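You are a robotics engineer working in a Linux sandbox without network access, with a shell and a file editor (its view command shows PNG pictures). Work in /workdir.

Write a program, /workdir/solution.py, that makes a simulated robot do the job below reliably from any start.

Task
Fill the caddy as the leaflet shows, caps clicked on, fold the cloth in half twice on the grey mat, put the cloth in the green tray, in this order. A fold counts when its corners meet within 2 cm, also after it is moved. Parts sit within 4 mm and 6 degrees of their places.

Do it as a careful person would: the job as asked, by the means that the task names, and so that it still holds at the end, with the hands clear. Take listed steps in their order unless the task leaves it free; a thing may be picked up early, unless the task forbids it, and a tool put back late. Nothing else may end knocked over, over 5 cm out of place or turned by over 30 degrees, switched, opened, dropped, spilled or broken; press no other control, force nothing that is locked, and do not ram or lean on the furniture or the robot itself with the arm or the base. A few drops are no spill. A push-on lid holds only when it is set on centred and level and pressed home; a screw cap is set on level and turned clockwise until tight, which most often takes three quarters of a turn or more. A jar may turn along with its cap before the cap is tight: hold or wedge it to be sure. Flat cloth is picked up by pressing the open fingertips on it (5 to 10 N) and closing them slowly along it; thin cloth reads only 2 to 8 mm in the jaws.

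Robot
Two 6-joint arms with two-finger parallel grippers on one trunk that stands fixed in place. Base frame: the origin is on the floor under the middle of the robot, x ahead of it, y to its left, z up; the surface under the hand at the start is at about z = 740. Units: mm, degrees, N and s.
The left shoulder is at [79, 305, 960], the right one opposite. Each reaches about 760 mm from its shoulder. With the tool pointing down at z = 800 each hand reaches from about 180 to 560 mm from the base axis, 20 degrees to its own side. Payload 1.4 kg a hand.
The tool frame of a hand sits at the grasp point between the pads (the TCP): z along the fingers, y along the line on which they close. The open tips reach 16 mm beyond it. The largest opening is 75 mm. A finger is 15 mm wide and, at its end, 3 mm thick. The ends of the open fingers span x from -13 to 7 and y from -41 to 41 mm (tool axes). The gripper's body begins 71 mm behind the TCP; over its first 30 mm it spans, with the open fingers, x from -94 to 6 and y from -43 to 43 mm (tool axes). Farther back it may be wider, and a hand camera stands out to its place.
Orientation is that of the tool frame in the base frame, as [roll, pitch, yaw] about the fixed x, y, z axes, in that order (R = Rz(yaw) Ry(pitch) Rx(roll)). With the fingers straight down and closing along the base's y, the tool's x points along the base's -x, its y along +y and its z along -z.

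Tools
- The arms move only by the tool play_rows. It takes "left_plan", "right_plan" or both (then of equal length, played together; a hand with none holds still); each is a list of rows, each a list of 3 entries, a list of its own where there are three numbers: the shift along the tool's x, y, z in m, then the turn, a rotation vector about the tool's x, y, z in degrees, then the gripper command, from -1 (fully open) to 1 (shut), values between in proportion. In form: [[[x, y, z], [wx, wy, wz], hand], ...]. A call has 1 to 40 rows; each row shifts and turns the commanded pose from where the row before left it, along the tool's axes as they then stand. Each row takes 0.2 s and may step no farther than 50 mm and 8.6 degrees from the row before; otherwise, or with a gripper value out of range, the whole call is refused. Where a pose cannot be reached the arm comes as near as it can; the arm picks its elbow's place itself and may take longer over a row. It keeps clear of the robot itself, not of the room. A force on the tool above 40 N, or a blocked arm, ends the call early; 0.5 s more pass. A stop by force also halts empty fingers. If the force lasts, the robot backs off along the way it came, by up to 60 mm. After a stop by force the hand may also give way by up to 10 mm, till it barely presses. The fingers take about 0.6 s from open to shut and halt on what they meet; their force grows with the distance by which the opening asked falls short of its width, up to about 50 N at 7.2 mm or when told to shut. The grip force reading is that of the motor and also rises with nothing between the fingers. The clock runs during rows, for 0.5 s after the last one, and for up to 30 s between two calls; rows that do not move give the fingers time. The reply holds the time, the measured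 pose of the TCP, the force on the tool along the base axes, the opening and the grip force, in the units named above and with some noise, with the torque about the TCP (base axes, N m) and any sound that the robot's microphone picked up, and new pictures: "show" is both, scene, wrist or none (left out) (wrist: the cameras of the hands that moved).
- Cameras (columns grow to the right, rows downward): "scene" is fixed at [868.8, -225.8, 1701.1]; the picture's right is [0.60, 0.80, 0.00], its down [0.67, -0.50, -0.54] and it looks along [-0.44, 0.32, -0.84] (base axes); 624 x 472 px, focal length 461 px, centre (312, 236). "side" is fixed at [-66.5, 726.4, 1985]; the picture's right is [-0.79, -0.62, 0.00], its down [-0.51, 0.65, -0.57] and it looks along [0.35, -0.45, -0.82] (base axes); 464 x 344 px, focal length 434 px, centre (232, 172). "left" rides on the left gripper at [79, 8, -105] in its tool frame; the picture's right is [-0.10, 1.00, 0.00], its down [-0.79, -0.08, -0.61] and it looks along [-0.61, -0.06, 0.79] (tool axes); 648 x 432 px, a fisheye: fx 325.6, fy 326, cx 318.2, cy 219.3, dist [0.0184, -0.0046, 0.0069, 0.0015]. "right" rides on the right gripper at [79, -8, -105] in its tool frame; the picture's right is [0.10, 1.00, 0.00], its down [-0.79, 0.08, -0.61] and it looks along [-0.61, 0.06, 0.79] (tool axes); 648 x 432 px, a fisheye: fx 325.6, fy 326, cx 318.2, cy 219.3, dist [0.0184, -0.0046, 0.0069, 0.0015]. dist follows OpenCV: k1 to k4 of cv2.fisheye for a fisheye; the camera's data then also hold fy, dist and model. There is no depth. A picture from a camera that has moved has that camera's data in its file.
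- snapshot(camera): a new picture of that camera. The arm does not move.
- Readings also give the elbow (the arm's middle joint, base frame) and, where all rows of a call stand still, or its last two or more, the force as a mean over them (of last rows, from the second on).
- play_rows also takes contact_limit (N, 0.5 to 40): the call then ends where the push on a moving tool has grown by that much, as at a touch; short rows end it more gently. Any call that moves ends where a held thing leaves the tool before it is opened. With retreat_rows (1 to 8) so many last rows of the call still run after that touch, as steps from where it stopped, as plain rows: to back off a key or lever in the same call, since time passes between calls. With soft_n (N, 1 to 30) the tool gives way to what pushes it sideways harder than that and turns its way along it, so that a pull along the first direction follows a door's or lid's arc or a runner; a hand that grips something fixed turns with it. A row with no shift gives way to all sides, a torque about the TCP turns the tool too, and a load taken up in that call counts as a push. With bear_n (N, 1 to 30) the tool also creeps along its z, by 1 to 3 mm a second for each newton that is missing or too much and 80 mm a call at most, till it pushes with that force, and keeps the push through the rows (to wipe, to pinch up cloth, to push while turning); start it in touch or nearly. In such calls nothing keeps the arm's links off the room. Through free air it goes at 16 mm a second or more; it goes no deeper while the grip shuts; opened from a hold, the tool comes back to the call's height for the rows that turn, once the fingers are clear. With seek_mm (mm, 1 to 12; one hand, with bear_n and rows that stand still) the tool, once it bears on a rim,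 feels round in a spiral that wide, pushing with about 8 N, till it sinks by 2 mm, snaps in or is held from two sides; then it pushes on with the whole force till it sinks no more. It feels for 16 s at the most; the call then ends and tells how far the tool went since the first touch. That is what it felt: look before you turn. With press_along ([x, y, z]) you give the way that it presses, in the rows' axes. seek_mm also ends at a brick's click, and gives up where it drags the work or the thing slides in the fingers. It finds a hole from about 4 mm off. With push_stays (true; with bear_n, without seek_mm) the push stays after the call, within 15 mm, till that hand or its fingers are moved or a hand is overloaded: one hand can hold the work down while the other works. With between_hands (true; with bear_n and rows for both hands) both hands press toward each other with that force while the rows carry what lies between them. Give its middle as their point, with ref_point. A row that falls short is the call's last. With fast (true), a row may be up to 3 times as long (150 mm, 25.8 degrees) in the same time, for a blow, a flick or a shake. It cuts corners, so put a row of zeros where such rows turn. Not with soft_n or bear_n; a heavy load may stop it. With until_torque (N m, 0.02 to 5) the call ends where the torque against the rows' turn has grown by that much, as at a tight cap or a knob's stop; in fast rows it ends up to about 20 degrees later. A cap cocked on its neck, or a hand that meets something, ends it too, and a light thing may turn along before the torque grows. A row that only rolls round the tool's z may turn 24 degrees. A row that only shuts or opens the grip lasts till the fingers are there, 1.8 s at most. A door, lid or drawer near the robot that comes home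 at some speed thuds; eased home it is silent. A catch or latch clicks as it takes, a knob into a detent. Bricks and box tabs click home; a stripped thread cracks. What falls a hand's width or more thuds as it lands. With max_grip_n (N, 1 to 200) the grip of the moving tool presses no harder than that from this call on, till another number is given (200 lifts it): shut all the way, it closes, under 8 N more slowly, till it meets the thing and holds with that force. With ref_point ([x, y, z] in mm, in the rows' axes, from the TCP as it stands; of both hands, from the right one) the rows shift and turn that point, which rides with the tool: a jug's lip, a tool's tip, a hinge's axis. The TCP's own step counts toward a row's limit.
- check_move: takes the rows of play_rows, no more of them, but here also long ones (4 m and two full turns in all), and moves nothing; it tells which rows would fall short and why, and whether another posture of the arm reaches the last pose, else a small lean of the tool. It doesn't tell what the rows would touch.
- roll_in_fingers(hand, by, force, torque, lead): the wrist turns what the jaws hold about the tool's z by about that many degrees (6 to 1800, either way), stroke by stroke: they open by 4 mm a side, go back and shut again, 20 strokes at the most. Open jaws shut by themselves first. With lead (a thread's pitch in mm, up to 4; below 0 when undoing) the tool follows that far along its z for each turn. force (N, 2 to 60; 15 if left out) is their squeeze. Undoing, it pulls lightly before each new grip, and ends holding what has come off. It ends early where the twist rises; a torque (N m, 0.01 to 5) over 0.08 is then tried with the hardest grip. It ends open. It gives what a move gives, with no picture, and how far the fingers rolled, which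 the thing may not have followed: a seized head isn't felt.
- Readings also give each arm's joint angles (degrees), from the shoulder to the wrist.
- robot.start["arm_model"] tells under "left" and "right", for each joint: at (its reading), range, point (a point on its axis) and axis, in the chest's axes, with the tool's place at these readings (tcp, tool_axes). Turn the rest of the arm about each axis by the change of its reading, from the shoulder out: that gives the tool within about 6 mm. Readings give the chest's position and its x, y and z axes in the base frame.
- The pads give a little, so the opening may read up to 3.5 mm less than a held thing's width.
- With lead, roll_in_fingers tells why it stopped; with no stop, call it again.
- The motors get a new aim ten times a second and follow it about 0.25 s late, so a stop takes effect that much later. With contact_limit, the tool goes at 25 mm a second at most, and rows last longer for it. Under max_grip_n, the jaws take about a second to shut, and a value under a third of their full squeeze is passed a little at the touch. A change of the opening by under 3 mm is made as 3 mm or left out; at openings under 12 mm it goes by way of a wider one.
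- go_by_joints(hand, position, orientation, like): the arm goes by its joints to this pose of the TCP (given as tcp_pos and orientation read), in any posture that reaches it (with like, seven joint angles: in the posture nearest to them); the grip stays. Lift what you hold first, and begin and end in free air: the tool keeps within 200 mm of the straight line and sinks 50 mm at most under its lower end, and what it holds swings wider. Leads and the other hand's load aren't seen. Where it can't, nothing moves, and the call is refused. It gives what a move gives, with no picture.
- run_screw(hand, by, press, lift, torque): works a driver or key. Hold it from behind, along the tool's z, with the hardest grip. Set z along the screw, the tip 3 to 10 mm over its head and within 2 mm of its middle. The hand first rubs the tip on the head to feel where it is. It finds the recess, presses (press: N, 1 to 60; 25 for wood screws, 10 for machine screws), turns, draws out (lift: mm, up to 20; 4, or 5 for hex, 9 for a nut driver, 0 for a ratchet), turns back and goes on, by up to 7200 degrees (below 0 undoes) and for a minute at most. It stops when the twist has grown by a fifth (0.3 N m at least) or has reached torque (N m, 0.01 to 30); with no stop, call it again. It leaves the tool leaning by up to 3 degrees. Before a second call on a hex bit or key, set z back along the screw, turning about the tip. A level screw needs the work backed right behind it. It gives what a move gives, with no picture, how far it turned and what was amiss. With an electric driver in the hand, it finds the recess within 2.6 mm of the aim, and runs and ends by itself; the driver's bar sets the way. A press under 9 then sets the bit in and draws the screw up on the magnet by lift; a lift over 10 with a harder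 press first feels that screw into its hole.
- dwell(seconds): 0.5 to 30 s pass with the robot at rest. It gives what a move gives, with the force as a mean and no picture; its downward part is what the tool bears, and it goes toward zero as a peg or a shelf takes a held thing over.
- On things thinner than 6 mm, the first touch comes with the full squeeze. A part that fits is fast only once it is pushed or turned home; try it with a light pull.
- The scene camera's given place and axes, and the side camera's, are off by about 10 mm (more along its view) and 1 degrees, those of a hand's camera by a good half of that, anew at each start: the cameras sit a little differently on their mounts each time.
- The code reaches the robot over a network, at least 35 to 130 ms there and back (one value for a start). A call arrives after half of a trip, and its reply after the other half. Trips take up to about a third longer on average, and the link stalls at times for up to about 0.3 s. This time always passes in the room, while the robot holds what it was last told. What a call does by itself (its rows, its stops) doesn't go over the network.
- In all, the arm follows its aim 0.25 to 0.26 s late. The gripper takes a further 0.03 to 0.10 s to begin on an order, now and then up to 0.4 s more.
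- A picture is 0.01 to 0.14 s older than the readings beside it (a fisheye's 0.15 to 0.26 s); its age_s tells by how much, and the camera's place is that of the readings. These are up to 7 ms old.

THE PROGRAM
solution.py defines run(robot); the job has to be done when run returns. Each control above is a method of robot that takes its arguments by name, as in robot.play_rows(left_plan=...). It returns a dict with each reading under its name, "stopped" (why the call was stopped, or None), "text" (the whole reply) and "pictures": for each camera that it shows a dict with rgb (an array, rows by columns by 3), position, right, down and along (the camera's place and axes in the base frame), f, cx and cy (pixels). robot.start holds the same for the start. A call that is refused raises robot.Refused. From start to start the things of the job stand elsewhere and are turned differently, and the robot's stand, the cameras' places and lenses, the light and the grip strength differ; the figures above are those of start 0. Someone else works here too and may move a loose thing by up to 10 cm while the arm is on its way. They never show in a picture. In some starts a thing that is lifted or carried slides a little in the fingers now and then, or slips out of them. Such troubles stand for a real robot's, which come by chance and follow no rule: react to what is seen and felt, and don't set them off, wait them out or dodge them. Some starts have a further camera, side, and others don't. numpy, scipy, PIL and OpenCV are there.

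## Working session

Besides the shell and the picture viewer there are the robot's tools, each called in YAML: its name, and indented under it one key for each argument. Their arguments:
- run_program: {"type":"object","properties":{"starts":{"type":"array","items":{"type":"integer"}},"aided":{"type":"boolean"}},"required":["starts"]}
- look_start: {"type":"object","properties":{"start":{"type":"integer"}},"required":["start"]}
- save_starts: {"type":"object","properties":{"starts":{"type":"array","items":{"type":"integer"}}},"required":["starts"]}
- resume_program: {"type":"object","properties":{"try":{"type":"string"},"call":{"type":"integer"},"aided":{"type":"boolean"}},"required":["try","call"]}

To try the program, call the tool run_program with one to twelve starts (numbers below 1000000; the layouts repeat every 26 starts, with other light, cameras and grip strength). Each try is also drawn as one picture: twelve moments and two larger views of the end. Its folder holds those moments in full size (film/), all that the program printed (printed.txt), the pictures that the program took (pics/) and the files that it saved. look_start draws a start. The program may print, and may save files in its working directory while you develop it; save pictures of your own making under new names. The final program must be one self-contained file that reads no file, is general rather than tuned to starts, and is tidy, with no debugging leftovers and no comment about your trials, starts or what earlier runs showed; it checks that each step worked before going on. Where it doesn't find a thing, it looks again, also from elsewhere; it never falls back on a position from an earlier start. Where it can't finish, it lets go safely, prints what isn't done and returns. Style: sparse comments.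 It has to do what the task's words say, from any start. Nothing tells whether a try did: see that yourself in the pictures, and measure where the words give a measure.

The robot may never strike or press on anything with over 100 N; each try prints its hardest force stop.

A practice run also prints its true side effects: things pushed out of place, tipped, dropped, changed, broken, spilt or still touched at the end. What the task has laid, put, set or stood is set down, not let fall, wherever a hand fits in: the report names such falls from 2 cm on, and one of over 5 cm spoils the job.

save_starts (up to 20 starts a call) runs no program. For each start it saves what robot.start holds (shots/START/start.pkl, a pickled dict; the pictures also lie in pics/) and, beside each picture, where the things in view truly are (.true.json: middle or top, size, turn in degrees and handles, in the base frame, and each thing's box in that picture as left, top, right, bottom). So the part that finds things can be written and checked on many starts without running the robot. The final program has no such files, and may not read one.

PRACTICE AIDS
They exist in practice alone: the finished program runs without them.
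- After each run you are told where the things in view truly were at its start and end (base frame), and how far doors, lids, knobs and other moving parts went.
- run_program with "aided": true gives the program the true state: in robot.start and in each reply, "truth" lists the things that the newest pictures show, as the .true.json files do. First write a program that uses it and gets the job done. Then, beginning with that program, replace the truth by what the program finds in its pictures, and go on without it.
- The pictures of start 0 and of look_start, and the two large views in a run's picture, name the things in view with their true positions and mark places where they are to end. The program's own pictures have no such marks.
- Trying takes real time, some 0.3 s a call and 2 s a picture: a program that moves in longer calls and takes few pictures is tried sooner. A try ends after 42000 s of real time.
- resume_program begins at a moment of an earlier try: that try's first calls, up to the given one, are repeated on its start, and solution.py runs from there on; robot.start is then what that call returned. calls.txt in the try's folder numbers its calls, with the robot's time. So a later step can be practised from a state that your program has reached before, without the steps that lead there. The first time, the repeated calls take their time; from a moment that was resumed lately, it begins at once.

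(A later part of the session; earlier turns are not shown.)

```bash
cd /workdir && cat > t183.py <<'E'
import sys,glob,re,numpy as np
def uv(p): return '%3d,%3d,%2d'%(round((p[0]-p[1])*.707),round((p[0]+p[1])*.707),p[2])
rows=[]
for d in sorted(glob.glob('runs/*_start*')):
    r=int(d[5:8])
    if r<int(sys.argv[1]): continue
    try: L=[re.sub(r' +',' ',l).strip() for l in open(d+'/out.txt',errors='ignore')]
    except: continue
    g=lambda t:[l for l in L if l.startswith(t) and 'SPREAD' in l]
    if not g('down') or not g('freed') or not g('stack') or not g('gripped'): continue
    S=lambda l:int(re.search(r'SPREAD (\d+) xy (\d+)',l)[1])
    P=lambda l:[np.array(p.split(','),float) for p in l.split('|')[1:4] if p.count(',')==2]
    end=[l for l in L if 'SPREAD' in l][-1]; st=g('stack')[0]
    if S(st)>21: continue
    e=np.array(re.search(r'err (\S+)',st)[1].split(','),float)
    ws=[float(l.split()[-1]) for l in g('gripped')]
    n=re.search(r"'n': '?(\w+)",' '.join(L[:3])); n=n[1] if n else ''
    U=[0]+[(p[0]-p[1])*.707 for p in P(st)]; eu=(e[0]-e[1])*.707
    rows.append((ws[0],'%s %-8s %s e%3.0f,%3.0f deep %s w %s g %s S %d %d %d %d'%(n[:3],d[5:].replace('_start','.'),'|'.join(map(uv,P(st))),eu,(e[0]+e[1])*.707,' '.join('%2.0f'%(u-eu+6) for u in U),ws,'|'.join(map(uv,P(g('gripped')[-1]))),S(g('gripped')[-1]),S(g('down')[-1]),S(g('freed')[-1]),S(end)),[u-eu+6 for u in U]))
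rows.sort()
for r in rows:
    if r[0]>=float(sys.argv[2]): print(r[1])
D=np.array([r[2] for r in rows]); w=np.array([r[0] for r in rows])
for a,b in ((0,2.2),(2.2,2.55),(2.55,3),(3,9)):
    k=(w>=a)&(w<b)
    if k.any(): print(a,b,k.sum(),D[k].mean(0).round(1),D[k].max(1).mean().round(1),D[k].min(1).mean().round(1))
E
python3 t183.py 176 2.95
```

```text
 191.1015   6,-13, 0| -6,  2, 2| -4, -6,16 e -2,  5 deep  8 15  2  4 w [3.0] g   6,  0, 0| -4,  0, 2|  1, -1,15 S 16 110 106 104
3 184.1023   0,  1, 3| -6, -6, 2| -1,  4, 9 e  3,  0 deep  3  3 -3  2 w [3.0] g   2,  1, 1| -8,  1, 1|  1,  0, 2 S 10 10 13 12
A 186.1015   3,  1, 3| -6, -1, 2| -2,  6,15 e  3, -0 deep  3  6 -3  1 w [3.0] g   3,  0, 9| -5,  1, 1|  0,  1, 8 S 11 16 17 15
T 187.1060  10, -1, 0| -1, 10, 1| -7,  1, 8 e  3,  2 deep  3 13  2 -4 w [3.0] g  11, -1, 9|  1,  1, 0| -6,  1,22 S 23 24 23 23
 178.1019  -3, -1, 5| -3,  6, 5| -5,  2, 6 e  0,  1 deep  6  3  3  1 w [3.1] g  -1,  0, 3|  0,  0, 1| -3,  0, 4 S 5 7 18 14
 185.1007   2,  1, 1| -4, -6, 1| -1,  3, 6 e  1,  0 deep  5  8  2  4 w [3.1] g   3,  0, 3| -4,  1, 1| -1,  1, 5 S 7 9 13 10
 189.145    6,  3, 3| -4, -1, 2| -1,  4, 9 e  4,  1 deep  2  8 -1  1 w [3.1] g   6, -1, 6| -6,  0, 1| -4,  1,11 S 12 14 12 11
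 189.150   -1,  1, 6| -3, -3, 4| -3,  4, 9 e -0,  2 deep  6  6  4  4 w [3.1] g  -2, -1, 5| -2,  1, 1| -4,  1, 3 S 5 6 11 11
T 187.1046   4, -2, 1| -7,  8, 2|  0,  4, 7 e  3,  1 deep  3  7 -4  3 w [3.1] g   4, -1,13| -8,  1, 1| -5,  1, 3 S 17 21 23 23
 185.1023   6,  1, 0| -6, 10, 2| -2,  5, 9 e -3, -0 deep  9 15  3  7 w [3.2] g   8, -1,13| -6,  1, 1|  2,  1,13 S 18 18 20 21
 191.1004   1, -1, 3| -7, -6, 2| -4,  5, 5 e -0,  1 deep  6  7 -1  3 w [3.3] g   1, -1, 2| -8, -1, 1| -2, -1, 4 S 9 10 14 11
T 187.1004   4,  8, 0| -3, -6, 2| -1,  1, 7 e  4,  1 deep  2  7 -0  1 w [3.3] g   6,  0,11| -4, -1, 1| -3, -1,11 S 14 14 14 15
 189.144   11, -3, 0| -1, 10, 0| -4,  3,10 e  3,  1 deep  3 14  1 -1 w [3.4] g  11,  0, 1|  1,  1, 0| -5, -1,21 S 26 270 267 270
l4 208.1060   6, -6, 4| -6, -5, 2|  1,  4, 6 e  3, -1 deep  3  9 -3  4 w [4.1] g   4, -2, 9|-11, -1, 1| -3,  0, 3 S 16 135 138 138
0 2.2 30 [4.9 2.9 2.4 1.1] 5.8 -0.2
2.2 2.55 24 [4.8 4.4 2.6 1.8] 6.4 0.1
2.55 3 32 [5.3 3.9 2.8 1.9] 6.3 0.7
3 9 14 [4.6 8.5 0.1 2. ] 8.7 -0.7
```

```bash
cd /workdir && cat > tmp/e.py <<'E'
from ed import *
f='src/m_cloth.py'
sub(f,"(arm.opening > TWO_PLIES or depth > 8)","(TWO_PLIES < arm.opening < K('bunched', 3.15) or depth > 8)")
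E
PYTHONPATH=. python3 tmp/e.py; grep -h "checkpoint.*fold-again" runs/189_start144/out.txt runs/191_start1004/out.txt runs/187_start1004/out.txt runs/185_start1023/out.txt runs/191_start1015/out.txt; grep -n "from\|checkpoint" dev/cgo.py dev/dbg.py dev/cdbg.py dev/full.py | cut -c1-200; ./var.sh 208 "[dict(n='rg')]" dbg cdbg cgo
```

```text
checkpoint 507 fold-again
checkpoint 139 fold-again
checkpoint 123 fold-again
checkpoint 161 fold-again
checkpoint 194 fold-again
dev/cgo.py:17:            getattr(b, name)(); b.park(b.left); b.park(b.right); b.shot(name); b.tell(name.upper()); b.stage = k + 1; checkpoint(b, name.replace('_', '-'))
dev/dbg.py:17:Motion.mark = lambda self, tag: checkpoint(self, tag.replace(' ', '-'))
dev/full.py:10:            checkpoint(b, name.replace('_', '-'))
```

resume_program:
  try: "208_start1060"
  call: 168
  aided: true

```text
start 1060: the program ran to its end; ended at 409 s after 32 calls; force stops 0; side effects: none; picture: runs/209_start1060/film.png
truly, at the start (base frame, mm): marker caddy middle [478.0, 255.0, 763.0], turned -85.0 degrees; black marker middle [323.0, 347.0, 755.0], turned -90.0 degrees; blue marker middle [323.0, 435.0, 755.0], turned -90.0 degrees; red marker middle [323.0, 305.0, 755.0], turned -90.0 degrees; green marker middle [323.0, 391.0, 755.0], turned -90.0 degrees; board eraser middle [468.0, 405.0, 755.0], turned 8.0 degrees; board spray bottle middle [364.0, 215.0, 798.0], turned -176.0 degrees; black marker cap middle [289.0, 151.0, 750.0], turned 169.0 degrees; blue marker cap middle [383.0, 150.0, 750.0], turned 16.0 degrees; red marker cap middle [564.0, 329.0, 750.0], turned -90.0 degrees; green marker cap middle [579.0, 263.0, 750.0], turned -129.0 degrees; cloth middle [396.0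, -65.0, 744.0], its own corners [[214.0, 51.0, 741.0], [278.0, -247.0, 743.0], [578.0, -176.0, 743.0], [517.0, 106.0, 743.0]], 99% lying open; grey mat top [434.0, -55.0, 742.0], turned -90.0 degrees; tray top [592.0, -380.0, 744.0], turned -102.0 degrees
truly, at the end (base frame, mm): marker caddy middle [478.0, 255.0, 763.0], turned -85.0 degrees; black marker middle [323.0, 347.0, 755.0], turned -90.0 degrees; blue marker middle [323.0, 435.0, 755.0], turned -90.0 degrees; red marker middle [323.0, 305.0, 755.0], turned -90.0 degrees; green marker middle [323.0, 391.0, 755.0], turned -90.0 degrees; board eraser middle [468.0, 405.0, 755.0], turned 8.0 degrees; board spray bottle middle [464.0, 195.0, 804.0], turned 177.0 degrees; black marker cap middle [289.0, 151.0, 750.0], turned 169.0 degrees; blue marker cap middle [383.0, 150.0, 750.0], turned 16.0 degrees; red marker cap middle [564.0, 329.0, 750.0], turned -90.0 degrees; green marker cap middle [579.0, 263.0, 750.0], turned -129.0 degrees; cloth middle [598.0, -391.0, 750.0], its own corners [[664.0, -471.0, 759.0], [645.0, -467.0, 746.0], [657.0, -469.0, 748.0], [666.0, -467.0, 755.0]], 26% lying open; grey mat top [434.0, -55.0, 742.0], turned -90.0 degrees; tray top [592.0, -380.0, 744.0], turned -102.0 degrees
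calls 200 real 123
```

```bash
cd /workdir && cat runs/209_start1060/out.txt | tr -s ' ' | cut -c1-150 | grep -v "refit\|JUMP" | head -24; cat dev/cgo.py
```

```text
VARIANT {'n': 'rg'}
restored /workdir/runs/208_start1060/ck_168_fold-again_329.1.pkl -8.73576853901696
stack 173 c3 -7,-127, 7| 0, -8, 4| -8, 1, 2| 3, 2, 6| SPREAD 12 xy 12 top 27 42.5 69.6 err 1.6,-2.5 5.3,-0.7
 pin [32. 13.] [32. 1.]
 pinch right tilt 26 z -0.1 -1.3 -> -1.0 inner slid -21.0 opening 3.0
gripped 182 c3 -9,-123, 7| 0, -2, 14| -8, 5, 0| -2, 2, 6| SPREAD 18 xy 11 top 27 42.5 3.0 
lifted 186 c3 -23,-107, 79| -2, 1, 11| -7, 3, -5| -2, 3, 3| SPREAD 17 xy 8 top 87 75.1 3.0 
 blue 0.00 21
 drape skew 5 tilt 36
down 188 c3 291,-365, 11| -2, 1, 15| -11, 3, 0| -3, 4, 7| SPREAD 17 xy 11 top 28 75.1 3.0 
freed 190 c3 303,-363, 13| 7, -1, 11| -12, -0, -2| 8, 4, 7| SPREAD 23 xy 21 top 28 75.1 28.1 
aslant 196 c3 303,-363, 13| 7, -1, 11| -12, -0, -2| 8, 4, 7| SPREAD 23 xy 21 top 28 75.1 74.7 
 height 12 lag 10 -10 [ 4. 2. 15. 11.]
STOW 200 c3 303,-363, 13| 7, -1, 11| -12, -0, -2| 8, 4, 7| SPREAD 23 xy 21 top 28 75.1 74.7 
checkpoint 200 stow
def run(robot):
    robot = Rec(robot); t0 = time.time(); S = os.getcwd().split('start')[-1].split('_')[0]; f = '/workdir/tmp/cal/%s.pkl' % S
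    try:
        pick_variant(); THICK.update(K('thick', {})); PRESS.update(K('press', {}))
        if robot.start['clock'] > 1: b = restore(Folder, robot); b.__dict__.setdefault('snaps', 0)
        elif os.path.exists(f):
            b = Folder.__new__(Folder); b.__dict__.update(undump(f, robot)); b.__dict__.setdefault('snaps', 0)
            for a in b.arms: a.lead[:] = 0; a.grip = -1.; a.read(robot.start); a.order = a.q.copy()
            b.park(b.right); b.park(b.left)
        else: b = Folder(robot); b.calibrate(); dump(b.__dict__, f)
        if not b.things:
            b.furnish()
            if b.bottle.pose.p[1] < b.mat.p[1] + 275 or S == "5": b.find(b.caddy); b.place(b.bottle); b.park(b.left); b.park(b.right); log('CLEARED')
        b.fixtures[0] = box(-2000, 2000, -2000, 2000, 0, TABLE + 22); stage = getattr(b, 'stage', 0)
        for k, name in enumerate(K('steps', ['fold_once', 'fold_again', 'stow'])):
            if k < stage: continue
            getattr(b, name)(); b.park(b.left); b.park(b.right); b.shot(name); b.tell(name.upper()); b.stage = k + 1; checkpoint(b, name.replace('_', '-'))
    except Stuck as e: log('STUCK', e, *[f.name for f in traceback.extract_tb(e.__traceback__)][2:])
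    except Exception: print(traceback.format_exc()[-300:]); log(traceback.format_exc())
    print('calls', robot.n, 'real %.0f' % (time.time() - t0))
```

```bash
cd /workdir && cat > t184.py <<'E'
import sys,glob,re,numpy as np
np.set_printoptions(precision=1,suppress=True,linewidth=150)
M=np.array([[.707,-.707,0],[.707,.707,0],[0,0,1]])
A={t:[] for t in ('stack','gripped','down','freed','STOW')}; names=[]
for d in sorted(glob.glob('runs/*_start*')):
    r=int(d[5:8])
    if r<int(sys.argv[1]): continue
    try: L=[re.sub(r' +',' ',l).strip() for l in open(d+'/out.txt',errors='ignore')]
    except: continue
    g=lambda t:[l for l in L if l.startswith(t) and 'SPREAD' in l]
    if not all(g(t) for t in A): continue
    S=lambda l:int(re.search(r'SPREAD (\d+) xy (\d+)',l)[1])
    P=lambda l:[M@np.array(p.split(','),float) for p in l.split('|')[1:4] if p.count(',')==2]
    if S(g('stack')[0])>21 or S(g('STOW')[0])>40: continue
    for t in A: A[t].append(P(g(t)[-1]))
    names.append((d[5:],len(g('patted')),len([l for l in L[L.index(g('freed')[-1]):] if l.startswith('above')])))
for t in A:
    a=np.array(A[t]); print('%-8s'%t,len(a),*a.mean(0),' sd',*a.std(0))
a=np.array(A['STOW']); a=np.concatenate([a*0,a],1)[:,2:]
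D=np.linalg.norm(a[:,:,None]-a[:,None],axis=-1); s=D.max((1,2)); print(np.sort(s).round())
for k in np.argsort(-s)[:14]: print(names[k],*np.array(A['stack'][k]).round(),'->',*a[k,1:].round(),round(s[k]))
E
python3 t184.py 184
```

```text
stack    79 [-0.6  1.2  4.1] [-3.  -1.8  3.7] [-3.   3.2  8.8]  sd [4.1 3.8 2.3] [2.9 5.2 2.4] [2.4 1.7 3.1]
gripped  79 [-0.3  0.   4.1] [-3.2  0.5  1.4] [-3.1  0.2  6.4]  sd [4.7 0.8 4.3] [3.7 0.9 1. ] [4.3 0.6 6.1]
down     79 [-1.3  0.4  4.8] [-3.6  0.2  1.3] [-4.8  0.5  6.4]  sd [4.7 1.4 4.8] [3.5 1.5 1.4] [5.3 1.5 5.4]
freed    79 [2.1 0.5 7.8] [-0.4 -0.8  3.4] [ 0.3  2.8 10.3]  sd [4.4 4.4 4.5] [3.5 3.9 3.3] [3.8 4.  4. ]
STOW     79 [2.6 0.1 6.6] [ 0.4 -1.7  3.3] [0.5 1.9 8.9]  sd [4.4 4.9 4.1] [3.8 4.9 2.9] [3.6 4.9 3.4]
[ 5.  6.  6.  7.  7.  7.  7.  8.  8.  8.  8.  8.  8.  8.  9.  9.  9.  9.  9.  9.  9. 10. 10. 10. 10. 10. 10. 10. 10. 11. 11. 11. 11. 11. 11. 11. 11.
 12. 12. 12. 12. 12. 12. 12. 12. 12. 13. 13. 13. 13. 13. 13. 13. 13. 13. 14. 14. 14. 15. 15. 15. 15. 16. 16. 16. 16. 17. 17. 17. 18. 18. 18. 19. 21.
 21. 22. 23. 23. 23.]
('187_start1060', 0, 1) [10. -1.  0.] [-1. 10.  1.] [-7.  1.  8.] -> [15.  2. 18.] [4. 5. 6.] [ 1.  7. 20.] 23
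('209_start1060', 0, 0) [ 6. -6.  4.] [-6. -5.  2.] [1. 4. 6.] -> [ 6.  4. 11.] [-8. -8. -2.] [3. 8. 7.] 23
('185_start1001', 1, 2) [-2.  8.  5.] [ 1. -6.  9.] [-6.  4. 10.] -> [  5. -12.   5.] [ 12. -19.  -1.] [ -5. -15.  11.] 23
('187_start1046', 0, 0) [ 4. -2.  1.] [-7.  8.  2.] [-0.  4.  7.] -> [11.  8. 15.] [-6.  8.  1.] [ 5. 16.  7.] 22
('187_start1072', 0, 1) [ 7. -1.  2.] [-3.  1.  2.] [-5.  4.  8.] -> [12.  2. 17.] [-4. -4.  5.] [-3.  7. 19.] 21
('185_start1023', 0, 0) [6. 1. 0.] [-6. 10.  2.] [-2.  5.  9.] -> [ 8. -6. 14.] [-4.  5.  1.] [4. 4. 7.] 21
('208_start1034', 0, 0) [-4.  1.  8.] [-4. -1.  6.] [-8.  6. 19.] -> [ 1. 10.  8.] [1. 9. 6.] [-3. 11. 15.] 19
('186_start1005', 0, 0) [4. 2. 1.] [-6. -8.  1.] [-1.  4.  5.] -> [4. 4. 7.] [-4. -8.  0.] [1. 9. 6.] 18
('184_start1025', 0, 0) [-1.  6. 16.] [ -6. -10.  10.] [-0.  4. 20.] -> [-3. 13.  1.] [-2.  1.  3.] [-1.  3. 16.] 18
('190_start1060', 0, 1) [ 1. -1.  2.] [-5.  8.  2.] [-1.  6.  5.] -> [ 4. -0. 17.] [-1.  2.  6.] [-2.  5.  8.] 18
('208_start1001', 0, 0) [2. 8. 5.] [3. 1. 5.] [-1.  7. 16.] -> [ 4.  3. 11.] [5. 1. 6.] [ 4. -2. 17.] 17
('184_start1015', 0, 1) [ 10. -13.   1.] [-2.  4.  4.] [-2.  4.  7.] -> [12. -5.  5.] [1. 1. 8.] [-1.  2. 13.] 17
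('186_start1019', 1, 0) [-6.  1.  5.] [-4. -1.  4.] [-6.  4.  8.] -> [ 3. 13.  3.] [ 4. 11.  2.] [ 3. 16.  5.] 17
('187_start1030', 1, 0) [ 4. 10.  3.] [-2. -2.  3.] [-2.  2.  5.] -> [ 4. 14.  0.] [-2. -1.  2.] [1. 6. 5.] 16
```

```bash
cd /workdir && ls runs/208_start1009 | grep -v "^v_\|^s_" | tr '\n' ' '; sed -n '146,150p' runs/208_start1009/calls.txt | cut -c1-700; sed -n '1,16p' dev/dbg.py | cut -c1-260; grep -n "class Rec" -A22 dev/*.py | cut -c1-220 | head -40
```

```text
calls.txt ck_121_fold-again_269.9.pkl ck_195_stow_443.9.pkl ck_64_fold-once_166.1.pkl film film.png log.pkl out.txt pics printed.txt solution.py states.pkl text.txt 146 338.9 s play_rows
147 347.6 s play_rows
148 349.1 s play_rows
149 351.0 s play_rows
150 353.5 s play_rows
TRUE_NAME = {'caddy': 'marker caddy', 'eraser': 'board eraser', 'bottle': 'board spray bottle'}
TRUE_MID = {id(CADDY): 23, id(ERASER): 15.5, id(BOTTLE): 58, id(MARKER): 64, id(CAP): 20, id(TRAY): 4}
def _true(self, thing):
    T = self.robot.truth; t = T.get(TRUE_NAME.get(thing.name, thing.name.replace(' cap', ' marker cap'))); m = T.get('grey mat')
    if t is None or m is None: return None
    return (self.mat * flat(m['top'][0], m['top'][1], MAT).inv()).carry(np.array([t.get('centre') or t['top']], float))[0], t
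def _note(self, tag, thing, pose, score=0):
    t = _true(self, thing); c = (pose * Pose(TRUE_MID[id(thing.shape)] * UP)).p
    log('   ', tag, thing.name, '%.2f' % score, 'moved', c - (thing.pose * Pose(TRUE_MID[id(thing.shape)] * UP)).p, *(('err', c - t[0], 'tilt', t[1].get('tilt')) if t else ()))
def _crop(self, view, spot, tag):
    cv2.imwrite('c_%03d_%s.jpg' % (self.robot.n, tag), view.rgb[..., ::-1])
def _desc(self, st):
    q = st.arm.joints(st.tool); return '%s tilt %.0f q5 %.0f q6 %.0f' % (st.arm.side, np.degrees(np.arccos(-st.tool.R[2, 2])), q[4], q[5])
def _shot(self, tag, cam='scene'):
    r = self.robot.snapshot(camera=cam); cv2.imwrite('s_%03d_%s.png' % (self.robot.n, tag), r['pictures'][cam]['rgb'][..., ::-1])
Motion.note, Motion.crop, Motion.desc, Motion.shot, Motion.true = _note, _crop, _desc, _shot, _true
dev/rec.py:3:class Rec:
dev/rec.py-4-    def __init__(self, robot, n0=0):
dev/rec.py-5-        self._r = robot; self.n = n0; self.start = robot.start; self.Refused = robot.Refused
dev/rec.py-6-        self._f = open('log.pkl', 'wb'); self._t = open('text.txt', 'w'); self.truth = {}; self.last = robot.start
dev/rec.py-7-        self._save('start', {}, robot.start)
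dev/rec.py-8-    def _save(self, name, kw, r):
dev/rec.py-9-        r2 = dict(r)
dev/rec.py-10-        r2['pictures'] = {k: {**{a: b for a, b in v.items() if a != 'rgb'}, 'png': cv2.imencode('.png', v['rgb'])[1]} for k, v in r.get('pictures', {}).items()} if name == 'start' else list(r.get('pictures'
dev/rec.py-11-        pickle.dump((self.n, name, kw, r2), self._f); self._f.flush()
dev/rec.py-12-        for t in r.get('truth') or []:
dev/rec.py-13-            o = self.truth.get(t['name']); self.truth[t['name']] = t; c = lambda t: np.array(t.get('centre') or t.get('top') or [0, 0, 0], float)
dev/rec.py-14-            if o and norm(c(t) - c(o)) > 7 and abs(c(t)[2] - c(o)[2]) < 2 and t['name'] != 'cloth' and c(t)[2] < 812: log('   JUMP', self.n, t['name'], c(o), c(t))
dev/rec.py-15-        extra = [l for l in r.get('text', '').split('\n') if l and not l.startswith(('left_', 'right_', 'chest', 'clock', 'left joints', 'right joints'))]
dev/rec.py-16-        print(self.n, name, {k: (len(v) if k.endswith('plan') else v) for k, v in kw.items()}, r.get('clock'), r.get('stopped'), extra, file=self._t, flush=True)
dev/rec.py-17-    def __getattr__(self, name):
dev/rec.py-18-        f = getattr(self._r, name)
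dev/rec.py-19-        def g(**kw):
dev/rec.py-20-            self.n += 1
dev/rec.py-21-            r = f(**kw); self._save(name, kw, r)
dev/rec.py-22-            if 'clock' in r and name != 'check_move': self.last = r
dev/rec.py-23-            return r
dev/rec.py-24-        return g
dev/rec.py-25-_out = []
```

```bash
cd /workdir && cat > dev/replay.py <<'E'
import pickle, numpy as np, cv2
def run(robot):
    f=open('/workdir/runs/208_start1009/log.pkl','rb'); C={}
    while True:
        try: n,name,kw,r=pickle.load(f); C[n]=(name,kw)
        except EOFError: break
    def tell(tag,r):
        t=[t for t in r.get('truth') or [] if t['name']=='cloth']
        if t:
            c=np.array([v for k,v in t[0].items() if 'corner' in k][0]); print(tag,r['right_grip_width'],np.round(r['right_tcp_pos']),*(c[[0,1,3]]-c[2]).round())
        for k,p in r['pictures'].items(): cv2.imwrite('%s_%s.jpg'%('v' if k=='right' else 's' if k=='scene' else 'x',tag),p['rgb'][...,::-1])
    name,kw=C[148]; print(kw); tell('148',robot.play_rows(**{**kw,'show':'both'}))
    name,kw=C[149]
    for k,row in enumerate(kw['right_plan']):
        print(np.round(row[0],4),np.round(row[1],1),row[2]); tell('149%d'%k,robot.play_rows(right_plan=[row],show='both'))
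E
cp dev/replay.py solution.py
```

```text
(no output)
```

resume_program:
  try: "208_start1009"
  call: 147
  aided: true

```text
start 1009: the program ran to its end; ended at 353 s after 6 calls; force stops 0; side effects: none; picture: runs/210_start1009/film.png
truly, at the start (base frame, mm): marker caddy middle [605.0, 261.0, 763.0], turned -141.0 degrees; black marker middle [373.0, 347.0, 755.0], turned -90.0 degrees; blue marker middle [373.0, 435.0, 755.0], turned -90.0 degrees; red marker middle [373.0, 305.0, 755.0], turned -90.0 degrees; green marker middle [373.0, 391.0, 755.0], turned -90.0 degrees; board eraser middle [635.0, 418.0, 755.0], turned -29.0 degrees; board spray bottle middle [365.0, 224.0, 798.0], turned 97.0 degrees; black marker cap middle [474.0, 282.0, 750.0], turned 130.0 degrees; blue marker cap middle [299.0, 168.0, 750.0], turned -164.0 degrees; red marker cap middle [459.0, 169.0, 750.0], turned 7.0 degrees; green marker cap middle [377.0, 165.0, 750.0], turned 116.0 degrees; cloth middle [524.0, -80.0, 744.0], its own corners [[355.0, 56.0, 743.0], [386.0, -248.0, 743.0], [692.0, -211.0, 741.0], [663.0, 76.0, 743.0]], 99% lying open; grey mat top [484.0, -55.0, 742.0], turned -90.0 degrees; tray top [708.0, -372.0, 744.0], turned -86.0 degrees
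truly, at the end (base frame, mm): marker caddy middle [605.0, 261.0, 763.0], turned -141.0 degrees; black marker middle [373.0, 347.0, 755.0], turned -90.0 degrees; blue marker middle [373.0, 435.0, 755.0], turned -90.0 degrees; red marker middle [373.0, 305.0, 755.0], turned -90.0 degrees; green marker middle [373.0, 391.0, 755.0], turned -90.0 degrees; board eraser middle [635.0, 418.0, 755.0], turned -29.0 degrees; board spray bottle middle [365.0, 224.0, 798.0], turned 97.0 degrees; black marker cap middle [474.0, 282.0, 750.0], turned 130.0 degrees; blue marker cap middle [299.0, 168.0, 750.0], turned -164.0 degrees; red marker cap middle [459.0, 169.0, 750.0], turned 7.0 degrees; green marker cap middle [377.0, 165.0, 750.0], turned 116.0 degrees; cloth middle [553.0, -388.0, 749.0], its own corners [[611.0, -468.0, 764.0], [610.0, -469.0, 756.0], [612.0, -467.0, 754.0], [611.0, -464.0, 765.0]], 26% lying open; grey mat top [484.0, -55.0, 742.0], turned -90.0 degrees; tray top [545.0, -374.0, 744.0], turned -99.0 degrees; blue charging module middle [559.0, -540.0, 762.0], turned -87.0 degrees; green tray middle [545.0, -374.0, 755.0], turned -99.0 degrees
{'right_plan': [[[0.0, 0.0, 0.0], [0.0, 0.0, 0.0], 0.2533333333333333], [[0.0, 0.0, 0.0], [0.0, 0.0, 0.0], 0.2533333333333333], [[0.0, 0.0, 0.0], [0.0, 0.0, 0.0], 0.2533333333333333], [[0.0, 0.0, 0.0], [0.0, 0.0, 0.0], 0.2533333333333333]]}
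148 28.2 [ 605. -463.  769.] [-125.  171.   -2.] [-143.   20.  -10.] [ 26. 141.  -4.]
[-0.0158 -0.0011 -0.0121] [-1.6  1.1  2. ] 0.2533333333333333
1490 28.2 [ 603. -464.  776.] [-124.  172.   -3.] [-142.   21.  -11.] [ 27. 143.  -5.]
[-0.0067 -0.0004 -0.0075] [-1.   1.5  0.8] 0.2533333333333333
1491 28.2 [ 606. -466.  791.] [-124.  172.   -3.] [-143.   21.  -11.] [ 27. 143.  -5.]
[-0.0033  0.0021 -0.0105] [-0.8 -2.1 -0.2] 0.2533333333333333
1492 28.2 [ 604. -463.  802.] [-124.  172.   -3.] [-143.   21.  -11.] [ 27. 143.  -5.]
[-0.0071 -0.     -0.0097] [-0.8 -2.   0.6] 0.2533333333333333
1493 28.2 [ 604. -464.  813.] [-124.  172.   -3.] [-143.   21.  -11.] [ 27. 143.  -5.]
[-0.0075  0.0002 -0.0094] [-0.8 -2.   0.6] 0.2533333333333333
1494 28.2 [ 604. -462.  825.] [-124.  172.   -3.] [-143.   21.  -11.] [ 27. 143.  -5.]
```

```bash
cd /workdir && python3 - <<'E'
import glob,cv2,numpy as np
from mont import mont
F=sorted(glob.glob('runs/210_start1009/v_*'))
mont([np.uint8(255*(cv2.imread(f)[0:300,124:524]/255.)**.7) for f in F],3,'tmp/a.png',1,[f[-9:] for f in F])
E
```

```text
(no output)
```

View /workdir/tmp/a.png

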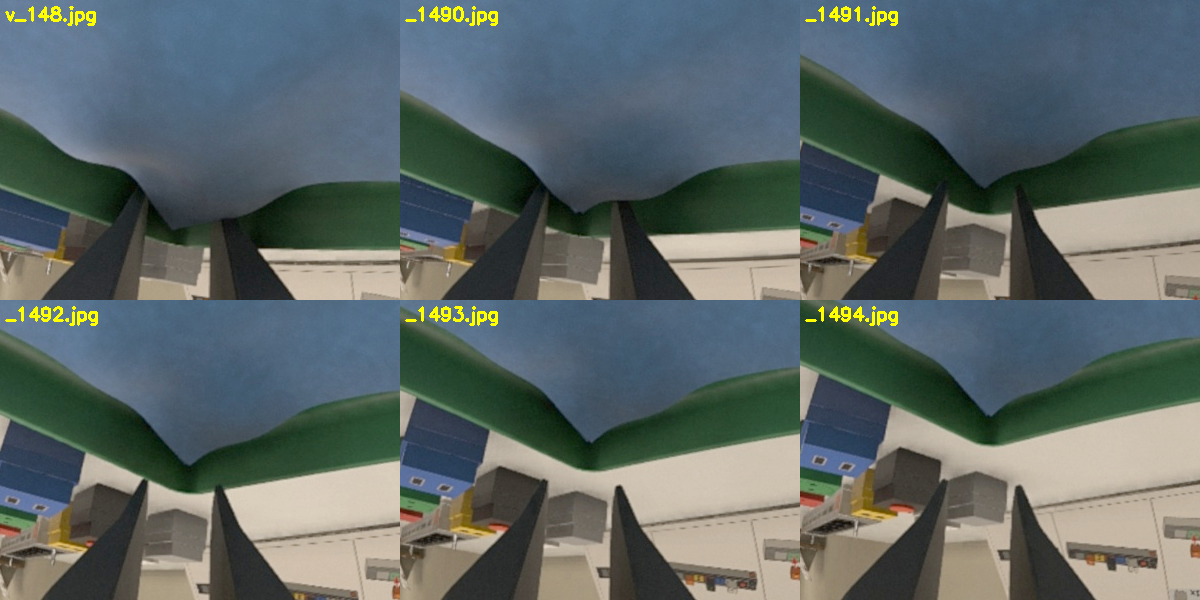

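```bash
cd /workdir && cat > tmp/e.py <<'E'
from ed import *
f='src/m_cloth.py'
sub(f,"K('bunched', 3.15)","K('bunched', 3.35)")
sub(f,"[(0, 22), (0, 57)])})","[(0, 22), (0, 57)])}, 6)")
sub(f,"K('in2', -1) + self.excess / 2, K('close', 6)","K('in2', .5) + self.excess / 2, K('close', 5.5)")
E
PYTHONPATH=. python3 tmp/e.py; ./var.sh none "[dict(n='f')]" dbg cdbg full
```

```text
(no output)
```

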